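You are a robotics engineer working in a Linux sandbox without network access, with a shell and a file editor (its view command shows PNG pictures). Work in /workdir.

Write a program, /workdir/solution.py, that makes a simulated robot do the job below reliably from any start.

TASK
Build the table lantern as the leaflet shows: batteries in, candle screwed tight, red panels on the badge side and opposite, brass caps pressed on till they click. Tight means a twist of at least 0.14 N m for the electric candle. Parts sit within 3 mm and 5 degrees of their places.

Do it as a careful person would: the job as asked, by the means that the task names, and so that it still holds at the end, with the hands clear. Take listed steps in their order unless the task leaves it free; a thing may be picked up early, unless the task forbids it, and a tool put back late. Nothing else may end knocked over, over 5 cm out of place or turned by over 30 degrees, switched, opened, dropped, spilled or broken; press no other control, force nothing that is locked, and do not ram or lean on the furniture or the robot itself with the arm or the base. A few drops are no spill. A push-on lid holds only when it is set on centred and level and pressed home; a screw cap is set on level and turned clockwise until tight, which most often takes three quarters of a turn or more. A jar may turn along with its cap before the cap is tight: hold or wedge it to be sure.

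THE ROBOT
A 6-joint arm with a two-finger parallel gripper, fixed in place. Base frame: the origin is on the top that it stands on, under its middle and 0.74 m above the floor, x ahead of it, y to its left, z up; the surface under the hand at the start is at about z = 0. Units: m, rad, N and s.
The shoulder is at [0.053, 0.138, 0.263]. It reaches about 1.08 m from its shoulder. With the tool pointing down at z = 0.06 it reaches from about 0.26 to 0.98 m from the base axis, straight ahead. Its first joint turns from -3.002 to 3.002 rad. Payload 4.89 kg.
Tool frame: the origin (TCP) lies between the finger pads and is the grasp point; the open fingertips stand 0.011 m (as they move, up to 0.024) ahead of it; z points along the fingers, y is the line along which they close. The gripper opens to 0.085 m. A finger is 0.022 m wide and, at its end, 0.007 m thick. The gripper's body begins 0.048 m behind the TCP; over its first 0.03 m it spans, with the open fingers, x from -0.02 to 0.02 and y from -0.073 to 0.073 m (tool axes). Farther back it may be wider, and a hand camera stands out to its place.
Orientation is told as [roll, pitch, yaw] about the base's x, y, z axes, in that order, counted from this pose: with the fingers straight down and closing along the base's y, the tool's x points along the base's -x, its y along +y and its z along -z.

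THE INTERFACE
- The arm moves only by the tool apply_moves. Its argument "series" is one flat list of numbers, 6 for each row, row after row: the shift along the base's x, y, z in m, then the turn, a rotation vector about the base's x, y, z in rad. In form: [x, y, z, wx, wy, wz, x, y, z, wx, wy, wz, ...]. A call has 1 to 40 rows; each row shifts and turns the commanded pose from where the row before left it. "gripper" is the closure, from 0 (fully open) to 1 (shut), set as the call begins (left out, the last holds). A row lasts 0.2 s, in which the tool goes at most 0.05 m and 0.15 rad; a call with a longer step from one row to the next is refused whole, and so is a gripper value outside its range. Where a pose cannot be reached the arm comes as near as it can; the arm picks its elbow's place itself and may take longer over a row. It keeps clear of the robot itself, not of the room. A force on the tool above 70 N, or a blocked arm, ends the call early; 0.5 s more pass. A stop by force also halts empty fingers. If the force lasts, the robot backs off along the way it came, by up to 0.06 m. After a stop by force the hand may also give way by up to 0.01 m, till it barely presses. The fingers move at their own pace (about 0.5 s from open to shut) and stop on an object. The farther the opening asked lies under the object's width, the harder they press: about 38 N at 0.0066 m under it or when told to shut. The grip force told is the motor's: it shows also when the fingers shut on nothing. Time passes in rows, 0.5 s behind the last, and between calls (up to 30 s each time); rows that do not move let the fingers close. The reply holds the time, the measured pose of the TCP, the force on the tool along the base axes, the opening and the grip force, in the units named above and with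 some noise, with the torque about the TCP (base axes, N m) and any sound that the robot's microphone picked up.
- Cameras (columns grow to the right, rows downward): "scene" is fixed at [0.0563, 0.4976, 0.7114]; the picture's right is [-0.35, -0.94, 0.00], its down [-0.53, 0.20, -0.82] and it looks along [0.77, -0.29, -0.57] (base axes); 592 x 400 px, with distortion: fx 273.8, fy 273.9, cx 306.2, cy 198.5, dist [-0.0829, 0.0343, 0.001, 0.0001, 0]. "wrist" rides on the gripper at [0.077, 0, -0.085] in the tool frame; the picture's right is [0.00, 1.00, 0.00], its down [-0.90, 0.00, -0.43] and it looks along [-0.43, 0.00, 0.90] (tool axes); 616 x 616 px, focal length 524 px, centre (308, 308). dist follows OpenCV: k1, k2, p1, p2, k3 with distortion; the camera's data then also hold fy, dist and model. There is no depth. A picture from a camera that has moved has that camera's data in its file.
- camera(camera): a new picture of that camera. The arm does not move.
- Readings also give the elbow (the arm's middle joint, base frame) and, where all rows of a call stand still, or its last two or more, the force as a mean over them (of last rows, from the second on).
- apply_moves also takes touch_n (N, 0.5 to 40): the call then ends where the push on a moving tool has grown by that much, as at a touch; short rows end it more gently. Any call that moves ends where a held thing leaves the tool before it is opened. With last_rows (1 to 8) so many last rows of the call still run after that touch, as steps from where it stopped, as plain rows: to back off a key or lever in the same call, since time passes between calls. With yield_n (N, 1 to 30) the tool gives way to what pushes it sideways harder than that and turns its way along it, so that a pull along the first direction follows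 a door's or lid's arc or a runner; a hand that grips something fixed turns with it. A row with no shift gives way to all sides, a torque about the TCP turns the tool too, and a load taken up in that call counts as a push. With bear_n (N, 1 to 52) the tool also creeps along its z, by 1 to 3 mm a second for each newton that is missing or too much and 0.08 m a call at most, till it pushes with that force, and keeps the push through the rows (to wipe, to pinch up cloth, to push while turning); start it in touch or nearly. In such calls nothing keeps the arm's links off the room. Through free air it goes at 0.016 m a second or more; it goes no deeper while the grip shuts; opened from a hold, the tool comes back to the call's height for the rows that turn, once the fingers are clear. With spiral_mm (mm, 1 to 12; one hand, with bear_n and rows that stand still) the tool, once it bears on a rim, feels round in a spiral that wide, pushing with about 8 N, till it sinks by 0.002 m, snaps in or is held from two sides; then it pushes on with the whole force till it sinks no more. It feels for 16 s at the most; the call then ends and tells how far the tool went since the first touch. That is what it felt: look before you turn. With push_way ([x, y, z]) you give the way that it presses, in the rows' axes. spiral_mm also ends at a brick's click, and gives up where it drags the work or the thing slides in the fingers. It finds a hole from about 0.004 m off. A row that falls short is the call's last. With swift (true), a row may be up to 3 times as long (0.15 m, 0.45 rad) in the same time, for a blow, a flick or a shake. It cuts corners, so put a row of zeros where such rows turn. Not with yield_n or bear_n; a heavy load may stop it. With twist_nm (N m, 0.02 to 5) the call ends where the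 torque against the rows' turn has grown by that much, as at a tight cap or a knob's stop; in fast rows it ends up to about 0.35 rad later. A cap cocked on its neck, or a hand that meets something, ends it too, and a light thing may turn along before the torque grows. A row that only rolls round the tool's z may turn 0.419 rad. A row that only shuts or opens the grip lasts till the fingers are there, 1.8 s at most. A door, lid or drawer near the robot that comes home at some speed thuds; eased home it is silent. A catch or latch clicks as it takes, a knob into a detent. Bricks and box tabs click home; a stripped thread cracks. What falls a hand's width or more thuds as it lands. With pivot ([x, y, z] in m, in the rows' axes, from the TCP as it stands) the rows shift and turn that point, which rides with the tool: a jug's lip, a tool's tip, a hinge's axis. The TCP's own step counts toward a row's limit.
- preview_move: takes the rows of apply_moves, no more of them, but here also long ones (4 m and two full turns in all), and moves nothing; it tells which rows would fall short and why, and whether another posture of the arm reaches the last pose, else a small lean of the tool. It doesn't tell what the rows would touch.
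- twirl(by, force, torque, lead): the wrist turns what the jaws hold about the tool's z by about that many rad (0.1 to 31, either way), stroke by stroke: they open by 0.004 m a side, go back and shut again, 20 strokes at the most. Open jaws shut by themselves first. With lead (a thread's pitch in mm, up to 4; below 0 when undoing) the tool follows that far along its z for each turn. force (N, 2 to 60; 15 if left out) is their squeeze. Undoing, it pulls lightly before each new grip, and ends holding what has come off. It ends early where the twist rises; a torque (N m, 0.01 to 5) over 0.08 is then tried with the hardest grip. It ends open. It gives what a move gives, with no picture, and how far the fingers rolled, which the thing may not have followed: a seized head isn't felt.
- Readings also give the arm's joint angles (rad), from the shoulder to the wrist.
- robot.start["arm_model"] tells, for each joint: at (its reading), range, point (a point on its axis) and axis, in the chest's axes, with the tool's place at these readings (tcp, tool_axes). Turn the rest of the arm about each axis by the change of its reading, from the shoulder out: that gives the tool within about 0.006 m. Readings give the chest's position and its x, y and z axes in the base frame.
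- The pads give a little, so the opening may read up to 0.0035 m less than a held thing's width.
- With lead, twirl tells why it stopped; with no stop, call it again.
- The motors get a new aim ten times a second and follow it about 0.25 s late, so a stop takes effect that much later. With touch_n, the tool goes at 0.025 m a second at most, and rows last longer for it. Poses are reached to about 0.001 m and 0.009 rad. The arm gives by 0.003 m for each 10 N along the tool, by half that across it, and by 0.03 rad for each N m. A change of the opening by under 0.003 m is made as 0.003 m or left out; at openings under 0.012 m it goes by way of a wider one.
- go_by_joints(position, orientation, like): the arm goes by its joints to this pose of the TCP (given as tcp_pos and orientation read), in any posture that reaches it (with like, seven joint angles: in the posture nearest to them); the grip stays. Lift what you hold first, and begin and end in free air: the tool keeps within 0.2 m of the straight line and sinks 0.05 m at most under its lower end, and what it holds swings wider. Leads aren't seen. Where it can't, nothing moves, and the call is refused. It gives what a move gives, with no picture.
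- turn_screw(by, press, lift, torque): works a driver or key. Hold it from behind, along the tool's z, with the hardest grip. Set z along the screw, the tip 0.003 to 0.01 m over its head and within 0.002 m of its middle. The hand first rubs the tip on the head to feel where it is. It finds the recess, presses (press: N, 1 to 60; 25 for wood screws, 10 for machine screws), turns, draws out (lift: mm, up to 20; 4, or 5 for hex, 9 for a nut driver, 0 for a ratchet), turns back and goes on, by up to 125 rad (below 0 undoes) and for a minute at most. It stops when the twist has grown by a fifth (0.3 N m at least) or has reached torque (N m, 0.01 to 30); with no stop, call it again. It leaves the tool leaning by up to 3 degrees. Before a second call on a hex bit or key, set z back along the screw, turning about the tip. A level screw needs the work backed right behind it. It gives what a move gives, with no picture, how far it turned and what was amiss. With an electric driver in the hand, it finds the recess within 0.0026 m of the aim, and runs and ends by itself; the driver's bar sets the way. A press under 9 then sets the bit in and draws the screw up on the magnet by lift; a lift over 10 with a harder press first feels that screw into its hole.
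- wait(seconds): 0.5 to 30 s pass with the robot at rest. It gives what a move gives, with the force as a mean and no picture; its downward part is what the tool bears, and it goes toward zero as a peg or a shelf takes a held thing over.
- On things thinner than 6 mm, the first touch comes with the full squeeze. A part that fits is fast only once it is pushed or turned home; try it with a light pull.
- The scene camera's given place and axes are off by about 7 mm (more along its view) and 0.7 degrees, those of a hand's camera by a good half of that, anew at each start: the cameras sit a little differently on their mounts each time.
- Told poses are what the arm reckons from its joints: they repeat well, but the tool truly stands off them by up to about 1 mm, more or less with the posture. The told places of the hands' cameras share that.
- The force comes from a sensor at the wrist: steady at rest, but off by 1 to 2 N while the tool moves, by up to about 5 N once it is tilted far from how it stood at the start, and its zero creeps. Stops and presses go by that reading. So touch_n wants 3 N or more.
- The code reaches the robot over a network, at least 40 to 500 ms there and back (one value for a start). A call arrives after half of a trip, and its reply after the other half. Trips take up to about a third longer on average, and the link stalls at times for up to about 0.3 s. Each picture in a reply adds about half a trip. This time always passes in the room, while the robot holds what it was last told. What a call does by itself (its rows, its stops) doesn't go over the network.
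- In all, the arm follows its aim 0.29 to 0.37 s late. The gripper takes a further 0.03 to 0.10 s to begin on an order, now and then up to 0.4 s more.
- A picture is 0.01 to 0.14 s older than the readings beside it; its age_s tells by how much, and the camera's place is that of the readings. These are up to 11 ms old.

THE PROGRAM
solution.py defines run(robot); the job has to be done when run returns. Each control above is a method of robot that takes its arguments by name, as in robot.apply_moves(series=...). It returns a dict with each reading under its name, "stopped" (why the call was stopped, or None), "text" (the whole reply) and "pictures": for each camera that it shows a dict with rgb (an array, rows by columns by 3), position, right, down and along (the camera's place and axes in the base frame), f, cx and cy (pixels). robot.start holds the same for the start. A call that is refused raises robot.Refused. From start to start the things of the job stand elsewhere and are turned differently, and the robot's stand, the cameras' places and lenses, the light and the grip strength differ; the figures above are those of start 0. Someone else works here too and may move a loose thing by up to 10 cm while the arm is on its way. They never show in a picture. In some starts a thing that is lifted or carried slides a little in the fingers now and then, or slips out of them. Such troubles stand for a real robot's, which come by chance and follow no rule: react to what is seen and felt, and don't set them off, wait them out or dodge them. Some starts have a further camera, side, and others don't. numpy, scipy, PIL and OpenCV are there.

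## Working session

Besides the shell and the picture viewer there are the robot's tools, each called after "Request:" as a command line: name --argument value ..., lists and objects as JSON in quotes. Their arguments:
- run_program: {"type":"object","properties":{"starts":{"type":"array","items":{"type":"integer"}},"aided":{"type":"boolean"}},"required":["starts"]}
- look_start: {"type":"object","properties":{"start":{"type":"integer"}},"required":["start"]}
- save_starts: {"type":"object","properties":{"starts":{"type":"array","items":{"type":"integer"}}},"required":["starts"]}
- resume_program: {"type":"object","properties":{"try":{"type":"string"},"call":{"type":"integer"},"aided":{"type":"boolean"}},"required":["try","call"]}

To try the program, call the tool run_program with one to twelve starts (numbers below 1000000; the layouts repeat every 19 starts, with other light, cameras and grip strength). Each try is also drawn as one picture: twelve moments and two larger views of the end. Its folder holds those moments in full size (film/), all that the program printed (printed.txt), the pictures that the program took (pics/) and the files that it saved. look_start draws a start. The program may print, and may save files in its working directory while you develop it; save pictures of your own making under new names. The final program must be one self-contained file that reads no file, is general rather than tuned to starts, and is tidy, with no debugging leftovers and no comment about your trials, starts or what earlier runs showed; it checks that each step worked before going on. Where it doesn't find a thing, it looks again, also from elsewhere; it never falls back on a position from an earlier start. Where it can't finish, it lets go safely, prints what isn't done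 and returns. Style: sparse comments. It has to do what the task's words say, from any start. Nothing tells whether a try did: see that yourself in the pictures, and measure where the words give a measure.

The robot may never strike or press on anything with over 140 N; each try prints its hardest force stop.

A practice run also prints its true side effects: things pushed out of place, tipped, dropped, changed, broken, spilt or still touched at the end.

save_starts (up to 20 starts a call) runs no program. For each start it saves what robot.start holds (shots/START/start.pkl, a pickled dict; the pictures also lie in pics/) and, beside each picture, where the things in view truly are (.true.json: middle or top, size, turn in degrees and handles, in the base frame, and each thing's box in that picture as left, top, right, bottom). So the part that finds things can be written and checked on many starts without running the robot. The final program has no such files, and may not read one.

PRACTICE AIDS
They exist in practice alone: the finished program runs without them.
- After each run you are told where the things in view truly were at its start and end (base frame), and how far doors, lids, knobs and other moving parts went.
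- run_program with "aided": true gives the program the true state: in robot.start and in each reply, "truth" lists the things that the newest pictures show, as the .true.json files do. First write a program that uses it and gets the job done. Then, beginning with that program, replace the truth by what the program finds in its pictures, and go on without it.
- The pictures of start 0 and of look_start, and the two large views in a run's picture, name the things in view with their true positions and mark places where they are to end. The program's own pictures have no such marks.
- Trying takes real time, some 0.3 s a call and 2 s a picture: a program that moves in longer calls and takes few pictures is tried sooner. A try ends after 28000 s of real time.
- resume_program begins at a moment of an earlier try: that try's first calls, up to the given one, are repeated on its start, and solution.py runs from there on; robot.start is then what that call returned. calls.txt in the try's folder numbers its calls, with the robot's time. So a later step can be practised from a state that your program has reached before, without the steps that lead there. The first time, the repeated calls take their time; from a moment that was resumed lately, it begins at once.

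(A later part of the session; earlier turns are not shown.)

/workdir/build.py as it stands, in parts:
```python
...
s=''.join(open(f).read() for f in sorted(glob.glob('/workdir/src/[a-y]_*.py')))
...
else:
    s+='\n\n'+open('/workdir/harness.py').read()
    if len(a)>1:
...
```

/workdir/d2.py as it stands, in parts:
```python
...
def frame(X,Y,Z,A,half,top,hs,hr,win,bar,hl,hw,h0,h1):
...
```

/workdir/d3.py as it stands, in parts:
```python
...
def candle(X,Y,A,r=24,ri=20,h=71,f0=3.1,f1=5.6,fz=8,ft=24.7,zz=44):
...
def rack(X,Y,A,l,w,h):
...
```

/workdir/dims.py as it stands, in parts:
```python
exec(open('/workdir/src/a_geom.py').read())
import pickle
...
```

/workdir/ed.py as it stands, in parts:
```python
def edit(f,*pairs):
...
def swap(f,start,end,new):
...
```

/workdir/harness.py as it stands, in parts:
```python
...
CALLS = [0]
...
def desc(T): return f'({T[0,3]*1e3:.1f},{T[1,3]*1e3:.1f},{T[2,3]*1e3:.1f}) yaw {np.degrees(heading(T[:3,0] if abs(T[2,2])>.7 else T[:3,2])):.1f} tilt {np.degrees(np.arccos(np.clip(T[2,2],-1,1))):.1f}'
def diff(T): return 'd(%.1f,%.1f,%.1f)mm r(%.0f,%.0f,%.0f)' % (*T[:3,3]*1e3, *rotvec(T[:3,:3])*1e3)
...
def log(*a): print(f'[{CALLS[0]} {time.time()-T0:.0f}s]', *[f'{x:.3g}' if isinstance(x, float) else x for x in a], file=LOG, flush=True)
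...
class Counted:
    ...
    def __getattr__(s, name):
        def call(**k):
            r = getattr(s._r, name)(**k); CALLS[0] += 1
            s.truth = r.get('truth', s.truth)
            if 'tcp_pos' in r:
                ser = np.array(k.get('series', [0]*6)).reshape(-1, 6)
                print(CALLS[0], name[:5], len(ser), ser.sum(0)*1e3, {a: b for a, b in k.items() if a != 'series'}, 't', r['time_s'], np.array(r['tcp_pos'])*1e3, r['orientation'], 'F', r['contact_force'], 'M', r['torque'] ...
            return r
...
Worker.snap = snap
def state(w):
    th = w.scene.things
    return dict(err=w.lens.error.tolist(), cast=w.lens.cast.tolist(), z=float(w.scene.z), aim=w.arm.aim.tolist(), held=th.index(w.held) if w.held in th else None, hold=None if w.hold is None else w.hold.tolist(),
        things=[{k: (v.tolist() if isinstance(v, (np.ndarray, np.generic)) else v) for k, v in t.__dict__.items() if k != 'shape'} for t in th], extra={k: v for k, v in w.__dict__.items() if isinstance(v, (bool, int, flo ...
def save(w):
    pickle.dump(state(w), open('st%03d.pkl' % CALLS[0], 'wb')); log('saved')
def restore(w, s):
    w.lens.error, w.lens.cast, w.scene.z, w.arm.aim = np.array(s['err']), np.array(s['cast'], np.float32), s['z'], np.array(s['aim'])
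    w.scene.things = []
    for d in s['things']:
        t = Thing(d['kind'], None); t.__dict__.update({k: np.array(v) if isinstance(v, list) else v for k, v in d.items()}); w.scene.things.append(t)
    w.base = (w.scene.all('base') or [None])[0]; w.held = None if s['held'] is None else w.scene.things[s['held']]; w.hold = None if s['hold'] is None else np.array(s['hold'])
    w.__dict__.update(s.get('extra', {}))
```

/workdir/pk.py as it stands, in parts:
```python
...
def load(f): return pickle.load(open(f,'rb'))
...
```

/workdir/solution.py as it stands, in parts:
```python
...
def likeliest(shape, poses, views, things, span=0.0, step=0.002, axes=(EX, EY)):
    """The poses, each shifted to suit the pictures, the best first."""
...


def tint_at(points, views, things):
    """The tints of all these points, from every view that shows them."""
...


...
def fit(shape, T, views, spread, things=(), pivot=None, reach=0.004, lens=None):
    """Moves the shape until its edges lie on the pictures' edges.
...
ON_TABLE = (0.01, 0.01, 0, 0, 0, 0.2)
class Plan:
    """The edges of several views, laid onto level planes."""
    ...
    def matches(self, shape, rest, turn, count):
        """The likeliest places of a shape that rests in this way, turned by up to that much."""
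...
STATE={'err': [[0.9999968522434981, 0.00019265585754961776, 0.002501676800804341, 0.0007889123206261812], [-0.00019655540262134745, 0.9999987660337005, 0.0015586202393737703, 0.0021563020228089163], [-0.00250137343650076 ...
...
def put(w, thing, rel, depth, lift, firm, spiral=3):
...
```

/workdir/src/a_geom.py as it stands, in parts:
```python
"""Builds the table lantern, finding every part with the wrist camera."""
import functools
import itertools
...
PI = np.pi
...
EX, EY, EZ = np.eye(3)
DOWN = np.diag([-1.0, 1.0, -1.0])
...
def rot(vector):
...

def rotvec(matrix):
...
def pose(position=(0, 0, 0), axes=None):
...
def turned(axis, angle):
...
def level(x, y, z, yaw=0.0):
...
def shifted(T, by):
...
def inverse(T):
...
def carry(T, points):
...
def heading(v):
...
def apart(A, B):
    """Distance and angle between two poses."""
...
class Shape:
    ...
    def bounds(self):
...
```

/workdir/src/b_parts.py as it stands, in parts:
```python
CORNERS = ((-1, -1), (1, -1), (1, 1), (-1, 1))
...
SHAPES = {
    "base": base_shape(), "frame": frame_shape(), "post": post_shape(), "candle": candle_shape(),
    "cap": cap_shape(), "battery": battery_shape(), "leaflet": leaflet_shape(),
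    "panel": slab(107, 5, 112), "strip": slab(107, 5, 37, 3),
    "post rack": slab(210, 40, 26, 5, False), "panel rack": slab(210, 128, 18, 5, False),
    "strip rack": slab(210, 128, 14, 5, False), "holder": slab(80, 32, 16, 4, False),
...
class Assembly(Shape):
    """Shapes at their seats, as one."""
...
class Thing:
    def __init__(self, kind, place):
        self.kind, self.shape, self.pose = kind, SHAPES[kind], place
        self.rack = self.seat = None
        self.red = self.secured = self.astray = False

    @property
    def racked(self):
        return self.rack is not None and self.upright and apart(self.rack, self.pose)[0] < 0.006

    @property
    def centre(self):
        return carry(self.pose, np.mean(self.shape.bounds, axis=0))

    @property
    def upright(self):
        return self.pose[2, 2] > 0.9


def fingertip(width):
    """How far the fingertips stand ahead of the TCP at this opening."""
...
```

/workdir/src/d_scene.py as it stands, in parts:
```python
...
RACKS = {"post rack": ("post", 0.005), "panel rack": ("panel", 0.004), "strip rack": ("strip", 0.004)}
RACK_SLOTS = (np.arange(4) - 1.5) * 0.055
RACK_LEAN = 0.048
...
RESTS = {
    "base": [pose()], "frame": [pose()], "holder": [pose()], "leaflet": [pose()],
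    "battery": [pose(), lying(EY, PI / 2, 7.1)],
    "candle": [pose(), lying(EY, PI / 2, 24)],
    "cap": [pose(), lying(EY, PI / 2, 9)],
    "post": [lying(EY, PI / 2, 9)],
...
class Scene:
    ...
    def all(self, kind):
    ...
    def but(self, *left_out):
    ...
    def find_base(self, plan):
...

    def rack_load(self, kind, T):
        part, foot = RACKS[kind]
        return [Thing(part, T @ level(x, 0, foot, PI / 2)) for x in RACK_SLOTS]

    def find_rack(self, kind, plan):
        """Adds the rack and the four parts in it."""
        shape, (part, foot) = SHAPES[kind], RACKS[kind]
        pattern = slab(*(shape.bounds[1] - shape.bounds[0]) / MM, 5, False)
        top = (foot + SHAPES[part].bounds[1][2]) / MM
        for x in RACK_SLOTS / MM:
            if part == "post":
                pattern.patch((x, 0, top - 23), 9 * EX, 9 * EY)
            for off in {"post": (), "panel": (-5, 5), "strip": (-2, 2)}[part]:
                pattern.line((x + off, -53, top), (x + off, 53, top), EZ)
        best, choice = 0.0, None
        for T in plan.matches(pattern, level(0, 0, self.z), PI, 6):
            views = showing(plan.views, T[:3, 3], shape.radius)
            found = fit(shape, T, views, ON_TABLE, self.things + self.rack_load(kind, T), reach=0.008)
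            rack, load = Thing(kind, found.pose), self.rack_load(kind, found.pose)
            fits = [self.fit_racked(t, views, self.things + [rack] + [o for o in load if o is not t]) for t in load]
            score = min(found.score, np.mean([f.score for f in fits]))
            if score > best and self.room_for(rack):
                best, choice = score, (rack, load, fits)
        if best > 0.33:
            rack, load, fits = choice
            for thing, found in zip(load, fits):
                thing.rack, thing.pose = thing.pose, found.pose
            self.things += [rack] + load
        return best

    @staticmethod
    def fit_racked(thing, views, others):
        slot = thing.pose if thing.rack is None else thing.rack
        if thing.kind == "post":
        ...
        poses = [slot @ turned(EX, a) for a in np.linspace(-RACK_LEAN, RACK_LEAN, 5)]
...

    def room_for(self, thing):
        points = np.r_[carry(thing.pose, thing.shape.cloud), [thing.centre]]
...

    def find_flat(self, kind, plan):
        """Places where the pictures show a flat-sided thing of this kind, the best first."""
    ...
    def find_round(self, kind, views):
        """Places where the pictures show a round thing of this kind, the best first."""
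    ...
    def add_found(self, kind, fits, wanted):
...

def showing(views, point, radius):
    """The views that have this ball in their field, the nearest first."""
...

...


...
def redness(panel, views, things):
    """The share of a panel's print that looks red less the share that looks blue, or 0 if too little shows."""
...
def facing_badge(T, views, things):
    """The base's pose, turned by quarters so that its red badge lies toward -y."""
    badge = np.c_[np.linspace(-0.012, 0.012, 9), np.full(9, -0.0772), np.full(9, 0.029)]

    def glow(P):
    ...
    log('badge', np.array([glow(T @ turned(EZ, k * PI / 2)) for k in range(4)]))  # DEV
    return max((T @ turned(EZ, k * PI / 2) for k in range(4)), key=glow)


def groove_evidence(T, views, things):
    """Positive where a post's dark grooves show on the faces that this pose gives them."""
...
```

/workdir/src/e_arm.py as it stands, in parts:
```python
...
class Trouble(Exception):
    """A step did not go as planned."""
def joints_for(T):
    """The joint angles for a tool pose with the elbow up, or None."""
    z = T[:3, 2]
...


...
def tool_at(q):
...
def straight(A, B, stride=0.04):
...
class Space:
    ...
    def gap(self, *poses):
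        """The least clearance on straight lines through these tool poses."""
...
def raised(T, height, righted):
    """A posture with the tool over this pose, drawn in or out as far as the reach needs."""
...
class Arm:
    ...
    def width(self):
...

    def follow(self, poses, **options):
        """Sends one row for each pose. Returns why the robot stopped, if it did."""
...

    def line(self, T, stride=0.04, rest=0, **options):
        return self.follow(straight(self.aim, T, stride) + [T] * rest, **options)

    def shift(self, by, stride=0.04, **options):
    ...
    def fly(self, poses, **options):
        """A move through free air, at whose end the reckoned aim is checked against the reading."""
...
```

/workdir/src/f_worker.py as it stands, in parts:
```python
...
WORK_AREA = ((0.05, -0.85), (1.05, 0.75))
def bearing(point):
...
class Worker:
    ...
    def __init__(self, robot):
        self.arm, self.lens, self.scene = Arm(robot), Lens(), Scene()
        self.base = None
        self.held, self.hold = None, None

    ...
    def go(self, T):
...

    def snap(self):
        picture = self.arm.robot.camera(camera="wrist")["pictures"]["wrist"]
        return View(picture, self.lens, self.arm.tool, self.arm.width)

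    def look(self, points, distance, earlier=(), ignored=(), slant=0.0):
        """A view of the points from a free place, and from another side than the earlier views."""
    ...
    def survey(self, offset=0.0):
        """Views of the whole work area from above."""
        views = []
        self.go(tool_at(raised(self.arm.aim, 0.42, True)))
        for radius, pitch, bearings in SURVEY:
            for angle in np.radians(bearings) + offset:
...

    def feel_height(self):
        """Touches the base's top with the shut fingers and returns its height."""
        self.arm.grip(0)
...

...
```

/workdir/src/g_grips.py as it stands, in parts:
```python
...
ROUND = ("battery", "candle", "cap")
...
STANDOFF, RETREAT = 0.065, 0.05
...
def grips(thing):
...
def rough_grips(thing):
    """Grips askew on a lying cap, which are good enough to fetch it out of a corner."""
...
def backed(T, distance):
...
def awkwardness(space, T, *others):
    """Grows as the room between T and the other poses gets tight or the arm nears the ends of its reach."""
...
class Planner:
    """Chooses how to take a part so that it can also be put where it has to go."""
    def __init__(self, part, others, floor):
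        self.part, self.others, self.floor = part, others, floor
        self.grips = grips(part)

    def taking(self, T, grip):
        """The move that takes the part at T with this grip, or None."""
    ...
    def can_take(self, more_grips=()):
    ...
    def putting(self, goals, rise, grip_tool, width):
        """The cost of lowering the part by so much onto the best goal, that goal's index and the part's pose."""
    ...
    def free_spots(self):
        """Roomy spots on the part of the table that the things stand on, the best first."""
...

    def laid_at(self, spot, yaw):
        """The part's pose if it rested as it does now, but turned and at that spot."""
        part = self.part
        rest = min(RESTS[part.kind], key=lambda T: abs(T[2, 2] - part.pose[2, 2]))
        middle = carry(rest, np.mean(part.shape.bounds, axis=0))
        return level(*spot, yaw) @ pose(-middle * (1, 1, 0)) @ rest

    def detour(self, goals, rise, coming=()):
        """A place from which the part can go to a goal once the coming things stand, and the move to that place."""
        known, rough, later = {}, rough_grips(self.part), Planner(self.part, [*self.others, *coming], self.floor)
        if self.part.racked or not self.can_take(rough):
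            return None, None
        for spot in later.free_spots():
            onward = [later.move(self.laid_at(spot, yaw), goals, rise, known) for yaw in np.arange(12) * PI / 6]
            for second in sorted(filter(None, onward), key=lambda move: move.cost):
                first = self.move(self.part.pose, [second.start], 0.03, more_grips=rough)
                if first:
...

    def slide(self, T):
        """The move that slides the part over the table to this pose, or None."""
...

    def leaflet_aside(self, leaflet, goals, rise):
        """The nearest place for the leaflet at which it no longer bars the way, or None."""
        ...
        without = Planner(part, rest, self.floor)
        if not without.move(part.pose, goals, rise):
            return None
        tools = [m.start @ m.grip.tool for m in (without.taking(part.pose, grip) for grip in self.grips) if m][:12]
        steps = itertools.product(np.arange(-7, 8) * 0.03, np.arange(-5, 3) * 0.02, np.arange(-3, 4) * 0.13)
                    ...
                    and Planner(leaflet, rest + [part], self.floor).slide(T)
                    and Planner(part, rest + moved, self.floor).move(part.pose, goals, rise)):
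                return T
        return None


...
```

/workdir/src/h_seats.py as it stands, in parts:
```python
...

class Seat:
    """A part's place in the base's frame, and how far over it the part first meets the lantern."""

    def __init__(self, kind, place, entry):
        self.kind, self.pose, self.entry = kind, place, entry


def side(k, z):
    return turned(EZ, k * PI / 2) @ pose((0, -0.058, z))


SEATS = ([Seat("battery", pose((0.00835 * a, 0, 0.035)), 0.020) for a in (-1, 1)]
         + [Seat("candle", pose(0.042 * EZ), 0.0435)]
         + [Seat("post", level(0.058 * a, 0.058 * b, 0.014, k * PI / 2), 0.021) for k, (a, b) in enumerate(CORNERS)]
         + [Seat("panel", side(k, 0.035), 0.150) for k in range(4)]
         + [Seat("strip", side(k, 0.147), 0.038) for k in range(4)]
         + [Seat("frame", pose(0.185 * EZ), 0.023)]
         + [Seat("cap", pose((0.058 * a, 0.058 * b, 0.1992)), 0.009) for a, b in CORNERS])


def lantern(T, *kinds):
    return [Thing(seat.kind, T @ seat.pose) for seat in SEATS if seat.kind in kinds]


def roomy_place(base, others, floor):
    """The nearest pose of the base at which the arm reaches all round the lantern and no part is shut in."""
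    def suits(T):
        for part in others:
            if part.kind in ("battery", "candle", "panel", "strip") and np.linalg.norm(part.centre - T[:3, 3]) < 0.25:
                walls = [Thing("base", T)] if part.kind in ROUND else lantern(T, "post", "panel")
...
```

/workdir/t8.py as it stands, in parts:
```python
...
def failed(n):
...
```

```bash
cd /workdir && python3 - <<'E'
from ed import *
edit('src/b_parts.py',('''        self.rack = self.seat = None
        self.red = self.secured = self.astray = False
''','''        self.seat = None
        self.red = self.secured = False
'''),('return self.rack is not None and self.upright and apart(self.rack, self.pose)[0] < 0.006','return self.kind in ("post", "panel", "strip") and self.upright'))
edit('src/d_scene.py',('''            fits = [self.fit_racked(t, views, self.things + [rack] + [o for o in load if o is not t]) for t in load]''',
'''            fits = [fit_racked(t, views, self.things + [rack] + [o for o in load if o is not t]) for t in load]'''),
('''                thing.rack, thing.pose = thing.pose, found.pose
            self.things += [rack] + load
        return best
''','''                thing.pose = found.pose
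            self.things += [rack] + load
'''),
('''    """The base's pose, turned by quarters so that its red badge lies toward -y."""''','''    """The base's pose, turned by quarters so that its red badge lies toward -y, or None if no badge shows."""'''),
('''    return max((T @ turned(EZ, k * PI / 2) for k in range(4)), key=glow)
''','''    best = max((T @ turned(EZ, k * PI / 2) for k in range(4)), key=glow)
    return best if glow(best) > 0.6 else None
'''),
('''def showing(''','''def rack_load(kind, T):
    part, foot = RACKS[kind]
    return [Thing(part, T @ level(x, 0, foot, PI / 2)) for x in RACK_SLOTS]


def fit_racked(thing, views, others):
    """How a part stands in the slot in whose middle it was put."""
    if thing.kind == "post":
        T = max((thing.pose @ turned(EZ, k * PI / 2) for k in range(4)), key=lambda T: groove_evidence(T, views, others))
        return fit(thing.shape, T, views, (0.001, 0.001, 0.0005, 0.008, 0.008, 0.02), others, T, 0.003)
    poses = [thing.pose @ turned(EX, a) for a in np.linspace(-RACK_LEAN, RACK_LEAN, 5)]
    T = likeliest(thing.shape, poses, views, others, 0.001, 0.001)[0]
    return fit(thing.shape, T, views, (0.002, 0.001, 0.0005, 0.02, 0.002, 0.01), others, T, 0.002)


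def showing('''),
('self.things + self.rack_load(kind, T)','self.things + rack_load(kind, T)'),('self.rack_load(kind, found.pose)','rack_load(kind, found.pose)'))
swap('src/d_scene.py','    def rack_load(self','    def find_rack','')
swap('src/d_scene.py','    @staticmethod\n    def fit_racked','    def room_for','''    def empty_slots(self, kind):
        """Parts of this kind as they would stand in the free slots of their rack."""
        return [part for rack in self.all(kind + " rack") for part in rack_load(rack.kind, rack.pose)
                if all(apart(part.pose, t.pose)[0] > 0.01 for t in self.all(kind))]

''')
swap('src/f_worker.py','\n    def feel_height',None,'')
edit('src/f_worker.py',('        self.base = None\n',''),
('''        picture = self.arm.robot.camera(camera="wrist")["pictures"]["wrist"]
''','''        picture = self.arm.robot.camera(camera="wrist")["pictures"]["wrist"]
        if self.held:
            self.held.pose = self.arm.tool @ self.hold
'''))
edit('src/e_arm.py',('''    def follow(self''','''    @property
    def twist(self):
        return self.reading["torque"][2]

    def follow(self'''),
('''    def line(self, T, stride=0.04, rest=0, **options):
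        return self.follow(straight(self.aim, T, stride) + [T] * rest, **options)
''','''    def through(self, *stations, **options):
        """Goes straight from station to station, each a pose and the stride to reach it with."""
        poses = [self.aim]
        for T, stride in stations:
            poses += straight(poses[-1], T, stride)
        return self.follow(poses[1:], **options)

    def line(self, T, stride=0.04, **options):
        return self.through((T, stride), **options)
'''))
edit('src/g_grips.py',('''        if not without.move(part.pose, goals, rise):''','''        if not without.can_deliver(goals, rise):'''),
('''.move(part.pose, goals, rise)):
                return T''','''.can_deliver(goals, rise)):
                return T'''),
('''(without.taking(part.pose, grip) for grip in self.grips) if m][:12]''','''(without.taking(part.pose, grip) for grip in self.grips + self.rough) if m][:12]'''),
('''        self.grips = grips(part)
''','''        self.grips, self.rough = grips(part), rough_grips(part)
'''),
('known, rough, later = {}, rough_grips(self.part), Planner','known, later = {}, Planner'),('self.can_take(rough)','self.can_take(self.rough)'),('more_grips=rough','more_grips=self.rough'),
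('''    def slide(self''','''    def can_deliver(self, goals, rise):
        return bool(self.move(self.part.pose, goals, rise) or self.detour(goals, rise)[1])

    def slide(self'''))
swap('src/h_seats.py','class Seat','def lantern','''class Seat:
    """A part's place in the base's frame."""

    def __init__(self, kind, place, red=False):
        self.kind, self.pose, self.red = kind, place, red


def side(k, z):
    """The middle of a side of the lantern; side 0 has the badge."""
    return turned(EZ, k * PI / 2) @ pose((0, -0.058, z))


# in the leaflet's order
SEATS = ([Seat("battery", pose((0.00835 * a, 0, 0.035))) for a in (-1, 1)]
         + [Seat("candle", pose(0.042 * EZ))]
         + [Seat("post", level(0.058 * a, 0.058 * b, 0.014, k * PI / 2)) for k, (a, b) in enumerate(CORNERS)]
         + [Seat("panel", side(k, 0.035), red=k % 2 == 0) for k in range(4)]
         + [Seat("strip", side(k, 0.147)) for k in range(4)]
         + [Seat("frame", pose(0.185 * EZ))]
         + [Seat("cap", pose((0.058 * a, 0.058 * b, 0.1975))) for a, b in CORNERS])
NEEDED = collections.Counter(seat.kind for seat in SEATS)
# how far over its seat a part enters it, and how far over it the part is clear of the lantern
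ENTRY = {"battery": 0.020, "candle": 0.013, "post": 0.021, "panel": 0.150, "strip": 0.038, "frame": 0.023, "cap": 0.0105}
CLEAR = {**ENTRY, "candle": 0.044, "panel": 0.173, "strip": 0.061}
HEADROOM = 0.025
THREAD_PITCH = 0.0032


''')
edit('src/a_geom.py',('import functools','import collections\nimport functools'))
E
cat > src/i_finder.py <<'E'


# ---------------------------------------------------------------- keeping track of things

class Finder(Worker):
    def __init__(self, robot):
        super().__init__(robot)
        self.base, self.base_moved = None, False
        self.last_seen, self.surveys = {}, 0

    @property
    def seated(self):
        return [t for t in self.scene.things if t.seat]

    def fresh_survey(self):
        self.surveys += 1
        return self.survey((0.0, 0.15, -0.15)[(self.surveys - 1) % 3])

    def take_stock(self):
        views = self.fresh_survey()
        plan = Plan(views, *WORK_AREA)
        self.base = self.scene.find_base(plan)
        if self.base is None:
            raise Trouble("the lantern's base is not to be seen")
        self.find_large_things(plan)
        views += self.calibrate(views)
        plan = Plan(views, *WORK_AREA)
        self.find_large_things(plan)
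        for kind in ("frame", "holder"):
            self.scene.add_found(kind, self.scene.find_flat(kind, plan), 1)
        for kind in ("candle", "battery", "cap"):
            self.scene.add_found(kind, self.scene.find_round(kind, views), NEEDED[kind])
        log('\n' + '\n'.join('  ' + t.kind + ' ' + desc(t.pose) for t in self.scene.things))  # DEV
        turned_right = facing_badge(self.base.pose, views, self.scene.but(self.base))
        if turned_right is None or not all(self.scene.all(kind) for kind in RACKS):
            raise Trouble("the badge or a rack is not to be seen")
        self.base.pose, self.base_moved = turned_right, False
        for panel in self.scene.all("panel"):
            self.read_colour(panel, views)

    def find_large_things(self, plan):
        scene = self.scene
        scene.things, scene.z = [self.base], self.base.pose[2, 3]
        scene.add_found("leaflet", scene.find_flat("leaflet", plan), 1)
        for kind in RACKS:
            scene.find_rack(kind, plan)

    def calibrate(self, views):
        """Learns the table's height and colour and the camera's mounting from views round the base."""
        base, others, close = self.base, self.scene.but(self.base), []
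        top = carry(base.pose, base.shape.edges[::8, 0])
        for _ in range(4):
            close.append(self.look(top, 0.27, close, [base]))
        for reach in (0.012, 0.003):
            base.pose = fit(base.shape, base.pose, views + close, (0.01, 0.01, 0.01, 0, 0, 0.1), others,
                            reach=reach, lens=self.lens).pose
        for view in close:
            self.see_lantern(view)
        base.pose[2, 3] = self.scene.z = self.feel_height() - 0.035
        for reach in (0.005, 0.002):
            base.pose = fit(base.shape, base.pose, views + close, (0.01, 0.01, 0, 0.002, 0.002, 0.1), others,
                            reach=reach, lens=self.lens).pose
        log('felt base', desc(base.pose), self.lens.error[:3, 3] * 1e3, rotvec(self.lens.error[:3, :3]) * 1e3)  # DEV
        base.pose = level(*base.pose[:3, 3], heading(base.pose[:3, 0]))
        turn = np.linspace(0, 4 * PI, 120)
        ring = carry(base.pose, np.c_[np.cos(turn), np.sin(turn), 0 * turn] * np.linspace(0.12, 0.14, 120)[:, None])
        tints = tint_at(ring, views + close, self.scene.things)
        warmth = tints[:, 0] - tints[:, 2]
        self.lens.cast = self.lens.cast + np.median(tints[warmth < np.percentile(warmth, 60)], axis=0)
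        return close

    def feel_height(self):
        """Touches the base's top with the shut fingers and returns its height."""
        self.arm.grip(0)
        spots = [carry(self.base.pose, (0.033 * a, 0.033 * b, 0.035)) for a, b in CORNERS]
        poses = [pose(spot + (fingertip(0) + 0.012) * EZ, rot(EZ * yaw) @ DOWN)
                 for spot in spots for yaw in np.arange(8) * PI / 4]
        above = max(poses, key=self.space(self.base).gap)
        self.go(shifted(above, 0.04 * EZ))
        self.see_lantern(self.snap())
        touched = self.arm.through((above, 0.005), (shifted(above, -0.025 * EZ), 0.001), touch_n=4)
        height = self.arm.tool[2, 3] - fingertip(0)
        self.arm.fly(straight(self.arm.aim, shifted(above, 0.05 * EZ)))
        if not touched or abs(height - spots[0][2]) > 0.008:
            raise Trouble("the base is not where it was seen")
        return height

    def read_colour(self, panel, views):
        others, closer = self.scene.things, []
        while abs(share := redness(panel, views + closer, others)) < 0.08:
            if len(closer) == 4:
                self.forget(panel)
                raise Trouble("the colour of a panel is not to be seen")
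            closer.append(self.look(panel.centre[None], 0.3, closer, [panel]))
        panel.red = bool(share > 0)

    def lantern_shape(self):
        back = inverse(self.base.pose)
        return Assembly([(t.shape, back @ t.pose) for t in [self.base] + self.seated])

    def move_lantern(self, T):
        change = level(*T[:2, 3], self.scene.z, heading(T[:3, 0])) @ inverse(self.base.pose)
        for thing in [self.base] + self.seated:
            thing.pose = change @ thing.pose

    def see_lantern(self, view):
        """The base's pose as this view shows it."""
        found = fit(self.lantern_shape(), self.base.pose, [view], (0.002, 0.002, 0.0002, 0, 0, 0.01),
                    self.scene.but(self.base, *self.seated), reach=0.003)
        log('  lantern', diff(inverse(self.base.pose) @ found.pose), found.score, found.count)  # DEV
        if found.score < 0.5:
            self.base_moved = True
            raise Trouble("the lantern is not where it was")
        return found.pose

    def find_lantern(self):
        base, views = self.base, []
        shape, others = self.lantern_shape(), self.scene.but(base, self.held, *self.seated)
        for _ in range(4):
            views.append(self.look(base.pose[None, :3, 3] + 0.1 * EZ, 0.38, views, [base] + self.seated))
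            plan, fits = Plan(views, base.pose[:2, 3] - 0.3, base.pose[:2, 3] + 0.3), []
            for T in plan.matches(shape, level(0, 0, self.scene.z), PI / 2, 4) + [base.pose]:
                nearest = min((T @ turned(EZ, k * PI / 2) for k in range(4)), key=lambda P: apart(P, base.pose)[1])
                badged = facing_badge(nearest, views, others)
                fits.append(fit(shape, nearest if badged is None else badged, views, ON_TABLE, others, reach=0.006))
            best = max(fits, key=lambda f: f.score * (f.count > 100))
            log('find lantern', desc(best.pose), best.score, best.count)  # DEV
            if best.score > 0.5 and len(views) > 1:
                self.move_lantern(best.pose)
                self.base_moved = False
                return
        raise Trouble("the lantern is not to be seen")

    def forget(self, thing):
        self.last_seen[thing.kind] = np.r_[thing.centre[:2], self.scene.z]
        self.scene.things.remove(thing)

    def restock(self, kind):
        """Looks for a missing thing: round the spot where it was last, then all over the table."""
        spot, views = self.last_seen.pop(kind, None), []
        if spot is not None:
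            around = spot + 0.06 * np.array([(a, b, 0.2) for a, b in CORNERS + ((0, 0),)])
            for _ in range(4):
                views.append(self.look(around, 0.3 + 1.2 * SHAPES[kind].radius, views))
                if len(views) > 1 and self.search(kind, views):
                    return
        if not self.search(kind, views + self.fresh_survey()):
            raise Trouble(f"a {kind} is not to be found")

    def search(self, kind, views):
        scene = self.scene
        fits = scene.find_round(kind, views) if kind in ROUND else scene.find_flat(kind, Plan(views, *WORK_AREA))
        log('search', kind, [(desc(f.pose), round(f.score, 2)) for f in fits[:4]])  # DEV
        added = []
        for part in scene.empty_slots(kind):
            found = fit_racked(part, views, scene.things)
            log('  slot', found.score, found.count)  # DEV
            if found.score > 0.5 and found.count > 40 and len(scene.all(kind)) < NEEDED[kind]:
                added.append(Thing(kind, found.pose))
                scene.things.append(added[-1])
        added += scene.add_found(kind, fits, NEEDED.get(kind, 1))
        for panel in added if kind == "panel" else ():
            self.read_colour(panel, views)
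        return added

    def confirm(self, part, view):
        """Corrects the pose of a part that is about to be taken."""
        before, rest = part.pose, Scene(self.scene.but(part), self.scene.z)
        if part.racked:
            found = fit(part.shape, before, [view], (0.001, 0.001, 0.0003, 0.01, 0.003, 0.01), rest.things, before, 0.002)
        else:
            turn = 0 if part.kind in ROUND and part.upright else 0.1
            found = fit(part.shape, before, [view], (0.004, 0.004, 0, 0, 0, turn), rest.things)
        log('  confirm', diff(inverse(before) @ found.pose), found.score, found.count)  # DEV
        for rival in rest.find_round(part.kind, [view]) if part.kind in ROUND else ():
            other = Thing(part.kind, rival.pose)
            if rival.score > found.score + 0.1 and np.linalg.norm(other.centre - part.centre) < 0.04 and rest.room_for(other):
                log('  rival', desc(rival.pose), rival.score)  # DEV
                found = rival
        if found.score < 0.45:
            self.forget(part)
            raise Trouble(f"the {part.kind} is not where it was")
        part.pose = found.pose
        if np.any(np.greater(apart(before, part.pose), (0.007, 0.3))):
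            raise Trouble(f"the {part.kind} has shifted")
E
cat > src/j_handler.py <<'E'


# ---------------------------------------------------------------- handling things

class Handler(Finder):
    def __init__(self, robot):
        super().__init__(robot)
        self.held_width = 0.0

    def planner(self, part):
        return Planner(part, self.scene.but(part), self.scene.z)

    def close_on(self, tool, width):
        """Goes in from the standoff and shuts the fingers. Backs out again unless they meet that width."""
        arm, opening = self.arm, self.arm.width
        arm.through((backed(tool, STANDOFF - 0.01), 0.005), (backed(tool, 0.004), 0.005), (tool, 0.002), touch_n=6)
        if apart(arm.tool, tool)[0] < 0.003:
            arm.grip(0)
            log('  gripped', arm.width, diff(inverse(tool) @ arm.tool), arm.force, arm.reading['grasp_force'])  # DEV
            if abs(arm.width - width) < min(0.005, 0.5 * width):
                return True
            arm.grip(opening)
        arm.line(backed(tool, STANDOFF), 0.01)
        return False

    def take(self, part, move):
        arm, grip = self.arm, move.grip
        log('TAKE', part.kind, desc(part.pose), move.cost, joints_for(move.start @ grip.tool))  # DEV
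        part.pose = move.start
        arm.grip(move.opening)
        self.go(backed(part.pose @ grip.tool, STANDOFF))
        self.confirm(part, self.snap())
        if self.space(part).gap(part.pose @ grip.tool) < -0.001:
            raise Trouble(f"no room for the fingers at the {part.kind}")
        if not self.close_on(part.pose @ grip.tool, grip.width):
            self.forget(part)
            raise Trouble(f"the fingers missed the {part.kind}")
        error = inverse(arm.tool) @ part.pose @ grip.tool
        self.held, self.held_width = part, arm.width
        self.hold = pose(error[:3, 3] * (1, 0, 1), rot(rotvec(error[:3, :3]) * EY)) @ inverse(grip.tool)
        arm.shift(0.03 * (part.pose[:3, 2] if part.racked else EZ), 0.005)
        self.check_grip()

    def check_grip(self):
        if self.held and self.arm.width < 0.5 * self.held_width:
            part, self.held = self.held, None
            part.pose = self.arm.tool @ self.hold
            self.forget(part)
            raise Trouble(f"the {part.kind} slipped out of the fingers")

    def see_hold(self, view):
        """Corrects how the part sits in the fingers, also where it has slid between them."""
        part, tool, others = self.held, view.tool, self.scene.but(self.held)
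        pads = backed(tool, 0.01 - fingertip(self.held_width))
        found = fit(part.shape, part.pose, [view], (0.001, 0.0005, 0.0003, 0.004, 0.02, 0.004), others, pads, 0.002)
        swung = [pads @ turned(EY, a) @ inverse(pads) @ part.pose for a in np.linspace(-0.3, 0.3, 31)]
        slid = max((fit(part.shape, T, [view], (0.004, 0.0005, 0.004, 0.004, 0.05, 0.004), others, pads, 0.002)
                    for T in likeliest(part.shape, swung, [view], others, 0.012, 0.001, tool[:3, [0, 2]].T)[:4]),
                   key=lambda f: f.score)
        log('  hold', diff(inverse(pads) @ found.pose @ inverse(part.pose) @ pads), found.score, found.count, '| slid', diff(inverse(pads) @ slid.pose @ inverse(part.pose) @ pads), slid.score, slid.count)  # DEV
        if slid.score > found.score + 0.1:
            found = slid
        if found.score > 0.4:
            part.pose, self.hold = found.pose, inverse(tool) @ found.pose

    def release(self):
        arm = self.arm
        self.held = None
        arm.grip(self.held_width + 0.008)
        arm.fly(straight(arm.aim, backed(arm.tool, RETREAT), 0.02))

    def over(self, goal, height):
        """The tool's pose with the held part this far over the goal."""
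        return shifted(goal, height * EZ) @ inverse(self.hold)

    def height_over(self, goal):
        return (self.arm.tool @ self.hold - goal)[2, 3]

    def enter(self, goal, entry, feel_round):
        """Lowers the held part past the rim of its seat. Returns whether it went in."""
        arm = self.arm
        arm.through((self.over(goal, self.height_over(goal) - 0.002), 0.002),
                    (self.over(goal, entry - 0.012), 0.002), touch_n=10)
        log('  enter', diff(inverse(goal) @ arm.tool @ self.hold), arm.force)  # DEV
        if feel_round and self.height_over(goal) > entry - 0.0025:
            self.check_grip()
            arm.follow([arm.aim] * 2, bear_n=10, spiral_mm=3, push_way=[0.0, 0.0, -1.0])
            log('  spiral', diff(inverse(goal) @ arm.tool @ self.hold), arm.force)  # DEV
        return self.height_over(goal) < entry - 0.0025

    def aim_at(self, place, height):
        """Hovers over a place on the lantern until a picture agrees, and returns that place as seen."""
        for _ in range(3):
            self.arm.line(self.over(self.base.pose @ place, height), 0.005, touch_n=6)
            self.check_grip()
            view = self.snap()
            self.see_hold(view)
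            seen = self.see_lantern(view)
            self.move_lantern(seen)
            if np.all(np.less(apart(self.held.pose, shifted(seen @ place, height * EZ)), (0.004, 0.04))):
                break
        return seen @ place

    def insert(self, seats):
        """Puts the held part into one of these seats, or down again if this grip won't do."""
        arm, part = self.arm, self.held
        entry, clear = ENTRY[part.kind], CLEAR[part.kind]
        _, k, goal = self.planner(part).putting([self.base.pose @ seat.pose for seat in seats], clear + HEADROOM,
                                                inverse(self.hold), self.held_width)
        if goal is None or abs(self.hold[1, 2]) > 0.1:
            self.set_down()
            raise Trouble(f"the {part.kind} has to be taken anew")
        place = inverse(self.base.pose) @ goal
        log('PUT', SEATS.index(seats[k]), joints_for(self.over(goal, 0)))  # DEV
        self.go(self.over(goal, clear + HEADROOM))
        for attempt in range(3):
            goal = self.aim_at(place, (clear if attempt == 0 and part.kind != "candle" else entry) + 0.006)
            if self.enter(goal, entry, attempt > 0):
                break
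        else:
            arm.line(self.over(goal, clear + HEADROOM), 0.005)
            raise Trouble(f"the {part.kind} does not go into its seat")
        for _ in range(2):
            if self.height_over(goal) > 0.003:
                arm.through((self.over(goal, 0.002), 0.005), (self.over(goal, -0.008), 0.002), touch_n=10)
                log('  home', diff(inverse(goal) @ arm.tool @ self.hold), arm.force)  # DEV
        part.seat, part.pose = seats[k], self.base.pose @ place
        part.secured = part.kind not in ROUND and abs(self.height_over(goal)) < 0.0015
        self.release()

    def set_down(self, place=None):
        """Lays the held part at this place, or else back in its rack or on a free spot."""
        part, planner = self.held, self.planner(self.held)
        slots = [slot.pose for slot in Scene(planner.others).empty_slots(part.kind)]
        places = [place] if place is not None else slots + planner.resting_places()
        _, k, goal = planner.putting(places, 0.03, inverse(self.hold), self.held_width)
        if goal is None:
            raise Trouble(f"nowhere to put the {part.kind} down")
        log('DOWN', desc(goal))  # DEV
        self.go(self.over(goal, 0.03))
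        self.check_grip()
        if place is None and k < len(slots):
            self.enter(goal, SHAPES[part.kind + " rack"].bounds[1][2] + self.scene.z - goal[2, 3], True)
        self.arm.through((self.over(goal, min(0.005, self.height_over(goal))), 0.005), (self.over(goal, -0.002), 0.001), touch_n=4)
        part.pose = goal
        self.release()

    def press(self, part, force):
        """Pushes a seated part down with the shut fingers. Returns how far it stands proud, and what was heard."""
        arm = self.arm
        arm.grip(0)
        ridge = np.linspace(-0.015, 0.015, 31) if part.kind in ("panel", "strip", "frame") else np.zeros(1)
        top = carry(part.seat.pose, ridge[:, None] * EX + part.shape.bounds[1][2] * EZ)
        spot, space = carry(self.base.pose, top.mean(0)), self.space(part)
        for lean in (0, 0.12, 0.24, 0.36):
            axes = rot(EZ * bearing(spot)) @ rot(-EY * lean)
            poses = [backed(pose(spot - 0.009 * EZ, axes @ rot(EZ * yaw) @ DOWN), fingertip(0) + 0.009)
                     for yaw in np.arange(12) * PI / 6]
            costs = [awkwardness(space, T, shifted(T, HEADROOM * EZ)) + 0.05 * apart(T, arm.aim)[1] for T in poses]
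            if min(costs) < np.inf:
                break
        else:
            raise Trouble(f"no way to press on the {part.kind}")
        touching = inverse(self.base.pose) @ poses[np.argmin(costs)]
        self.go(shifted(self.base.pose @ touching, HEADROOM * EZ))
        self.move_lantern(self.see_lantern(self.snap()))
        touching = self.base.pose @ touching
        arm.through((shifted(touching, 0.02 * EZ), 0.004), (shifted(touching, -(0.005 + force / 1800) * EZ), 0.0015),
                    touch_n=force)
        heard, near = arm.reading["text"], carry(inverse(arm.tool) @ self.base.pose, top)
        under = near[np.all(np.abs(near[:, :2]) < (0.011, 0.007), axis=1), 2]
        proud = (under.min() if len(under) else np.inf) - fingertip(0)
        log('PRESS', part.kind, lean, proud * 1e3, arm.force, 'snap' in heard)  # DEV
        arm.fly(straight(arm.aim, shifted(touching, HEADROOM * EZ), 0.01))
        return proud, heard

    def screw(self, candle):
        """Turns the candle clockwise, stroke by stroke, until it holds the twist. Returns how far it went."""
        arm, grip, opening = self.arm, grips(candle)[0], 0.064
        arm.grip(opening)

        def stroke():
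            space, spot = self.space(candle), carry(candle.pose, grip.tool[:3, 3])
            poses = [pose(spot, rot(-EZ * a) @ DOWN) for a in np.arange(52) * PI / 13]
            runs = [list(run) for free, run in itertools.groupby(poses, lambda T: space.gap(T) > 0.004) if free]
            if not runs or max(map(len, runs)) < 3:
                raise Trouble("no room to turn the candle")
            return max(runs, key=len)

        self.go(backed(stroke()[0], STANDOFF))
        self.move_lantern(self.see_lantern(self.snap()))
        way, total, twist = stroke(), 0.0, 0.0
        idle = arm.twist
        if not self.close_on(way[0], grip.width):
            self.forget(candle)
            raise Trouble("the candle is not on its socket")
        while True:
            start = arm.reading["joint angles"][-1]
            sinking = [shifted(T, -THREAD_PITCH * k / 26 * EZ) for k, T in enumerate(way)]
            if arm.follow(sinking[1:], twist_nm=0.1):
                while twist < TIGHT and joints_for(way[-1])[5] - arm.reading["joint angles"][-1] > 0.07:
                    arm.follow([arm.aim @ turned(EZ, 0.06)])
                    twist = arm.twist - idle
                    log('  twist', total + arm.reading["joint angles"][-1] - start, twist)  # DEV
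            total += arm.reading["joint angles"][-1] - start
            log('SCREW', total, arm.twist - idle, arm.force)  # DEV
            arm.grip(opening)
            if twist >= TIGHT or total > 8 * PI:
                break
            way = [shifted(T, (sinking[-1] - way[-1])[:3, 3]) for T in way]
            arm.fly(way[::-1])
            idle = arm.twist
            arm.grip(0)
        arm.fly(straight(arm.aim, backed(arm.aim, STANDOFF), 0.02))
        candle.pose = self.base.pose @ pose(0.0355 * EZ)
        if twist < TIGHT:
            raise Trouble("the candle does not tighten")

    def slide(self, thing, T):
        """Draws the base or the leaflet over the table to this pose."""
        arm, move = self.arm, self.planner(thing).slide(T)
        if move is None:
            raise Trouble(f"no way to move the {thing.kind}")
        log('SLIDE', thing.kind, desc(thing.pose), desc(T))  # DEV
        arm.grip(move.opening)
        self.go(backed(thing.pose @ move.grip.tool, STANDOFF))
        if thing is self.base:
            self.move_lantern(self.see_lantern(self.snap()))
        if not self.close_on(thing.pose @ move.grip.tool, move.grip.width):
            if thing is not self.base:
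                self.forget(thing)
            raise Trouble(f"the fingers missed the {thing.kind}")
        hold = inverse(arm.tool) @ thing.pose
        stopped = arm.line(T @ inverse(thing.pose) @ arm.aim, 0.004, touch_n=25 if thing is self.base else 8)
        reached = arm.tool @ hold
        thing.pose = level(*reached[:2, 3], self.scene.z, heading(reached[:3, 0]))
        log('  slid', desc(thing.pose), arm.force)  # DEV
        arm.grip(move.opening)
        arm.fly(straight(arm.aim, backed(arm.tool, RETREAT), 0.02))
        if stopped:
            raise Trouble(f"the {thing.kind} met something")

    def get_clear(self):
        """Backs the hand out of a tight spot after a step has failed."""
        arm, space = self.arm, self.space()
        if space.gap(arm.tool) < 0.003 or np.linalg.norm(arm.force) > 10:
            ways = [shifted(arm.tool, 0.04 * EZ)] + ([] if self.held else [backed(arm.tool, 0.04)])
            arm.line(max(ways, key=space.gap), 0.005, touch_n=20)
E
cat > src/k_job.py <<'E'


# ---------------------------------------------------------------- the job

class Builder(Handler):
    def __init__(self, robot):
        super().__init__(robot)
        self.chores = [self.take_stock, self.place_base, self.clear_caps]
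        self.leaflet_home = None

    def free_seats(self, part=None):
        """The seats that are still empty, or those of them that suit a part, the farthest first."""
        taken = [t.seat for t in self.seated]
        free = [seat for seat in SEATS if seat not in taken]
        if part is None:
            return free
        return sorted((seat for seat in free if (seat.kind, seat.red) == (part.kind, part.red)),
                      key=lambda seat: -np.hypot(*(self.base.pose @ seat.pose)[:2, 3]))

    def goals(self, part):
        return [self.base.pose @ seat.pose for seat in self.free_seats(part)], CLEAR[part.kind] + HEADROOM

    def place_base(self):
        T = roomy_place(self.base, self.scene.but(self.base), self.scene.z)
        if max(apart(T, self.base.pose)) > 0.005:
            self.slide(self.base, T)
            self.base_moved = True

    def clear_caps(self):
        """Moves away caps that the finished lantern would shut in."""
        walls = lantern(self.base.pose, "post", "panel", "strip", "frame")
        staying = [t for t in self.scene.things if t.kind not in NEEDED] + walls
        for cap in self.scene.all("cap"):
            if not Planner(cap, staying, self.scene.z).can_take():
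                place, move = self.planner(cap).detour(*self.goals(cap), walls)
                if move:
                    self.take(cap, move)
                    self.set_down(place)

    def fetch(self, kind):
        """Takes a part of this kind, or else brings one nearer to being taken."""
        parts = sorted((t for t in self.scene.all(kind) if not t.seat), key=lambda t: -np.hypot(*t.pose[:2, 3]))
        for part in parts:
            move = self.planner(part).move(part.pose, *self.goals(part))
            if move:
                return self.take(part, move)
        for part in parts:
            place, move = self.planner(part).detour(*self.goals(part))
            if move:
                self.take(part, move)
                return self.set_down(place)
        for part, leaflet in itertools.product(parts, self.scene.all("leaflet")):
            T = self.planner(part).leaflet_aside(leaflet, *self.goals(part))
            if T is not None:
                self.leaflet_home = leaflet.pose if self.leaflet_home is None else self.leaflet_home
                return self.slide(leaflet, T)
        raise Trouble(f"no {kind} can be reached")

    def secure(self, part):
        """Screws or presses a seated part home."""
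        if part.kind == "candle":
            self.screw(part)
        else:
            proud, heard = self.press(part, 40 if part.kind in ROUND else 10)
            if proud < -0.004:
                self.forget(part)
                raise Trouble(f"the {part.kind} is not in its seat")
            if proud > 0.0015:
                raise Trouble(f"the {part.kind} is not home")
        part.secured = True

    def step(self):
        """Does the next thing that the job needs. Returns False once nothing is left."""
        loose = [t for t in self.seated if not t.secured]
        kind = next((seat.kind for seat in self.free_seats()), None)
        if self.base_moved and self.take_stock not in self.chores:
            self.find_lantern()
        elif self.held and self.held.kind == kind:
            self.insert(self.free_seats(self.held))
        elif self.held:
            self.set_down()
        elif self.last_seen:
            self.restock(next(iter(self.last_seen)))
        elif self.chores:
            self.chores[0]()
            self.chores.pop(0)
        elif loose:
            self.secure(loose[0])
        elif self.leaflet_home is not None and kind in ("frame", None):
            self.slide(self.scene.all("leaflet")[0], self.leaflet_home)
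            self.leaflet_home = None
        elif kind is None:
            return False
        elif len(self.scene.all(kind)) < NEEDED[kind]:
            self.restock(kind)
        else:
            self.fetch(kind)
        return True

    def attempt(self, action):
        """The action's result, or True after printing why it failed."""
        try:
            return action()
        except (Trouble, self.arm.robot.Refused) as trouble:
            print("setback:", trouble)
            log('SETBACK', trouble)  # DEV
            self.unsettled = True
            return True

    def build(self):
        done, fruitless, self.unsettled = 0, 0, False
        while fruitless < PATIENCE and self.attempt(self.step):
            if self.unsettled:
                self.attempt(self.check_grip)
                self.attempt(self.get_clear)
                self.unsettled = False
            count = sum(t.secured for t in self.seated)
            done, fruitless = max(done, count), 0 if count > done else fruitless + 1
            save(self)  # DEV

    def finish(self):
        if self.held:
            self.attempt(self.set_down)
        self.attempt(self.withdraw)
        home = [t.seat for t in self.seated if t.secured]
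        missing = collections.Counter(seat.kind for seat in SEATS if seat not in home)
        undone = [f"{count} x {kind} not fitted" for kind, count in missing.items()]
        undone += ["leaflet not put back"] * (self.leaflet_home is not None)
        print("not done: " + ", ".join(undone) if undone else "the lantern is built")


def run(robot):
    builder = Builder(robot)
    builder.build()
    builder.finish()
E
python3 - <<'E'
from ed import *
edit('src/h_seats.py',('THREAD_PITCH = 0.0032\n','THREAD_PITCH, TIGHT = 0.0032, 0.2\nPATIENCE = 20\n'))
edit('src/f_worker.py',('''        self.go(tool_at(raised(self.arm.aim, 0.42, True)))
''','''        self.withdraw()
'''),('''    def snap(self''','''    def withdraw(self):
        posture = raised(self.arm.aim, 0.42, True)
        if posture is None:
            posture = raised(pose(self.arm.aim[:3, 3], rot(EZ * bearing(self.arm.aim[:3, 3])) @ DOWN), 0.42, True)
        self.go(tool_at(posture))

    def snap(self'''))
edit('src/g_grips.py',('''    def laid_at(self, spot, yaw):
        """The part's pose if it rested as it does now, but turned and at that spot."""
        part = self.part
        rest = min(RESTS[part.kind], key=lambda T: abs(T[2, 2] - part.pose[2, 2]))
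        middle = carry(rest, np.mean(part.shape.bounds, axis=0))
        return level(*spot, yaw) @ pose(-middle * (1, 1, 0)) @ rest
''','''    def laid_at(self, spot, rest):
        """The part's poses if it rested in this way at that spot."""
        middle = carry(rest, np.mean(self.part.shape.bounds, axis=0))
        return [level(*spot, yaw) @ pose(-middle * (1, 1, 0)) @ rest for yaw in np.arange(12) * PI / 6]

    def resting_places(self):
        return [T for spot in self.free_spots() for rest in RESTS[self.part.kind] for T in self.laid_at(spot, rest)]
'''),('''            onward = [later.move(self.laid_at(spot, yaw), goals, rise, known) for yaw in np.arange(12) * PI / 6]
''','''            onward = [later.move(T, goals, rise, known) for T in self.laid_at(spot, rest)]
'''),('''        for spot in later.free_spots():
''','''        rest = min(RESTS[self.part.kind], key=lambda T: abs(T[2, 2] - self.part.pose[2, 2]))
        for spot in later.free_spots():
'''))
swap('harness.py','def state(w)',None,'''def state(w):
    th = w.scene.things
    L = lambda v: v.tolist() if isinstance(v, (np.ndarray, np.generic)) else SEATS.index(v) if isinstance(v, Seat) else v
    return dict(err=w.lens.error.tolist(), cast=w.lens.cast.tolist(), z=float(w.scene.z), aim=w.arm.aim.tolist(), held=th.index(w.held) if w.held in th else None, hold=None if w.hold is None else w.hold.tolist(),
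        things=[{k: L(v) for k, v in t.__dict__.items() if k != 'shape'} for t in th], extra={k: L(v) for k, v in w.__dict__.items() if isinstance(v, (bool, int, float, str, np.ndarray)) and k != 'hold'},
        chores=[c.__name__ for c in w.chores], last_seen={k: L(v) for k, v in w.last_seen.items()})
def save(w):
    pickle.dump(state(w), open('st%03d.pkl' % CALLS[0], 'wb'))
def restore(w, s):
    w.lens.error, w.lens.cast, w.scene.z, w.arm.aim = np.array(s['err']), np.array(s['cast'], np.float32), s['z'], np.array(s['aim'])
    w.scene.things = []; A = lambda d: {k: np.array(v) if isinstance(v, list) else v for k, v in d.items()}
    for d in s['things']:
        t = Thing(d['kind'], None); t.__dict__.update(A(d)); w.scene.things.append(t)
        if t.seat is not None: t.seat = SEATS[t.seat]
    w.base = (w.scene.all('base') or [None])[0]; w.held = None if s['held'] is None else w.scene.things[s['held']]; w.hold = None if s['hold'] is None else np.array(s['hold'])
    w.__dict__.update(A(s.get('extra', {}))); w.chores = [getattr(w, c) for c in s['chores']]; w.last_seen = A(s['last_seen'])
''')
E
cat > full.py <<'E'
def run(robot):
    w = Builder(Counted(robot))
    if STATE: restore(w, STATE)
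    try:
        w.build(); w.finish()
    except Exception:
        log(traceback.format_exc()); raise
    log('END', w.arm.reading['time_s'], time.process_time())
E
python3 -c "
import pickle;print(pickle.load(open('shots/1/start.pkl','rb')).keys())"; python3 build.py full.py && python3 -m pyflakes solution.py; python3 -c "import solution"
```

```text
dict_keys(['stopped', 'text', 'time_s', 'tcp_pos', 'orientation', 'contact_force', 'torque', 'width', 'grasp_force', 'joint angles', 'elbow', 'chest position', 'chest axes', 'pictures', 'arm_model'])
python3.13: No module named pyflakes
```

Request:
run_program --starts '[22]'

```text
start 22: the program ran to its end; ended at 592 s after 336 calls; force stops 0; side effects: none; picture: runs/017_start22/film.png
truly, at the start (base frame, m): lantern base middle [0.66, -0.329, 0.048], turned 171.0 degrees; lantern battery middle [0.545, -0.209, 0.045], turned 152.0 degrees; lantern battery middle [0.847, -0.224, 0.045], turned -47.0 degrees; grooved post middle [0.59, -0.148, 0.122], turned 90.0 degrees; grooved post middle [0.59, -0.092, 0.122], turned 180.0 degrees; grooved post middle [0.59, -0.038, 0.122], turned 90.0 degrees; grooved post middle [0.59, 0.017, 0.122], turned 0.0 degrees; red paper panel middle [0.63, -0.665, 0.08], turned -180.0 degrees; lattice strip middle [0.795, -0.663, 0.043], turned -180.0 degrees; blue paper panel middle [0.63, -0.61, 0.08], turned -180.0 degrees; lattice strip middle [0.795, -0.608, 0.043], turned -180.0 degrees; red paper panel middle [0.63, -0.555, 0.08], turned -180.0 degrees; lattice strip middle [0.795, -0.553, 0.043], turned -180.0 degrees; blue paper panel middle [0.63, -0.495, 0.08], turned -180.0 degrees; lattice strip middle [0.795, -0.498, 0.043],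 turned -180.0 degrees; lantern top frame middle [0.764, -0.026, 0.045], turned 97.0 degrees
truly, at the end (base frame, m): lantern base middle [0.66, -0.329, 0.048], turned 171.0 degrees; grooved post middle [0.59, -0.148, 0.122], turned 90.0 degrees; red paper panel middle [0.63, -0.665, 0.08], turned -180.0 degrees; lattice strip middle [0.795, -0.663, 0.043], turned -180.0 degrees; blue paper panel middle [0.63, -0.61, 0.08], turned -180.0 degrees; lattice strip middle [0.795, -0.608, 0.043], turned -180.0 degrees; red paper panel middle [0.63, -0.555, 0.08], turned -180.0 degrees; lattice strip middle [0.795, -0.553, 0.043], turned -180.0 degrees; blue paper panel middle [0.63, -0.495, 0.08], turned -180.0 degrees; lattice strip middle [0.795, -0.498, 0.043], turned -180.0 degrees; lantern top frame middle [0.764, -0.026, 0.045], turned 97.0 degrees; electric candle middle [0.636, 0.145, 0.044], turned 4.0 degrees; lantern leaflet middle [0.375, -0.409, 0.153], turned 96.0 degrees
setback: the battery is not in its seat
setback: a battery is not to be found
setback: a battery is not to be found
setback: a battery is not to be found
setback: a battery is not to be found
setback: the battery is not in its seat
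setback: a battery is not to be found
setback: a battery is not to be found
setback: a battery is not to be found
setback: a battery is not to be found
setback: a battery is not to be found
setback: a battery is not to be found
not done: 2 x battery not fitted, 1 x candle not fitted, 4 x post not fitted, 4 x panel not fitted, 4 x strip not fitted, 1 x frame not fitted, 4 x cap not fitted
```

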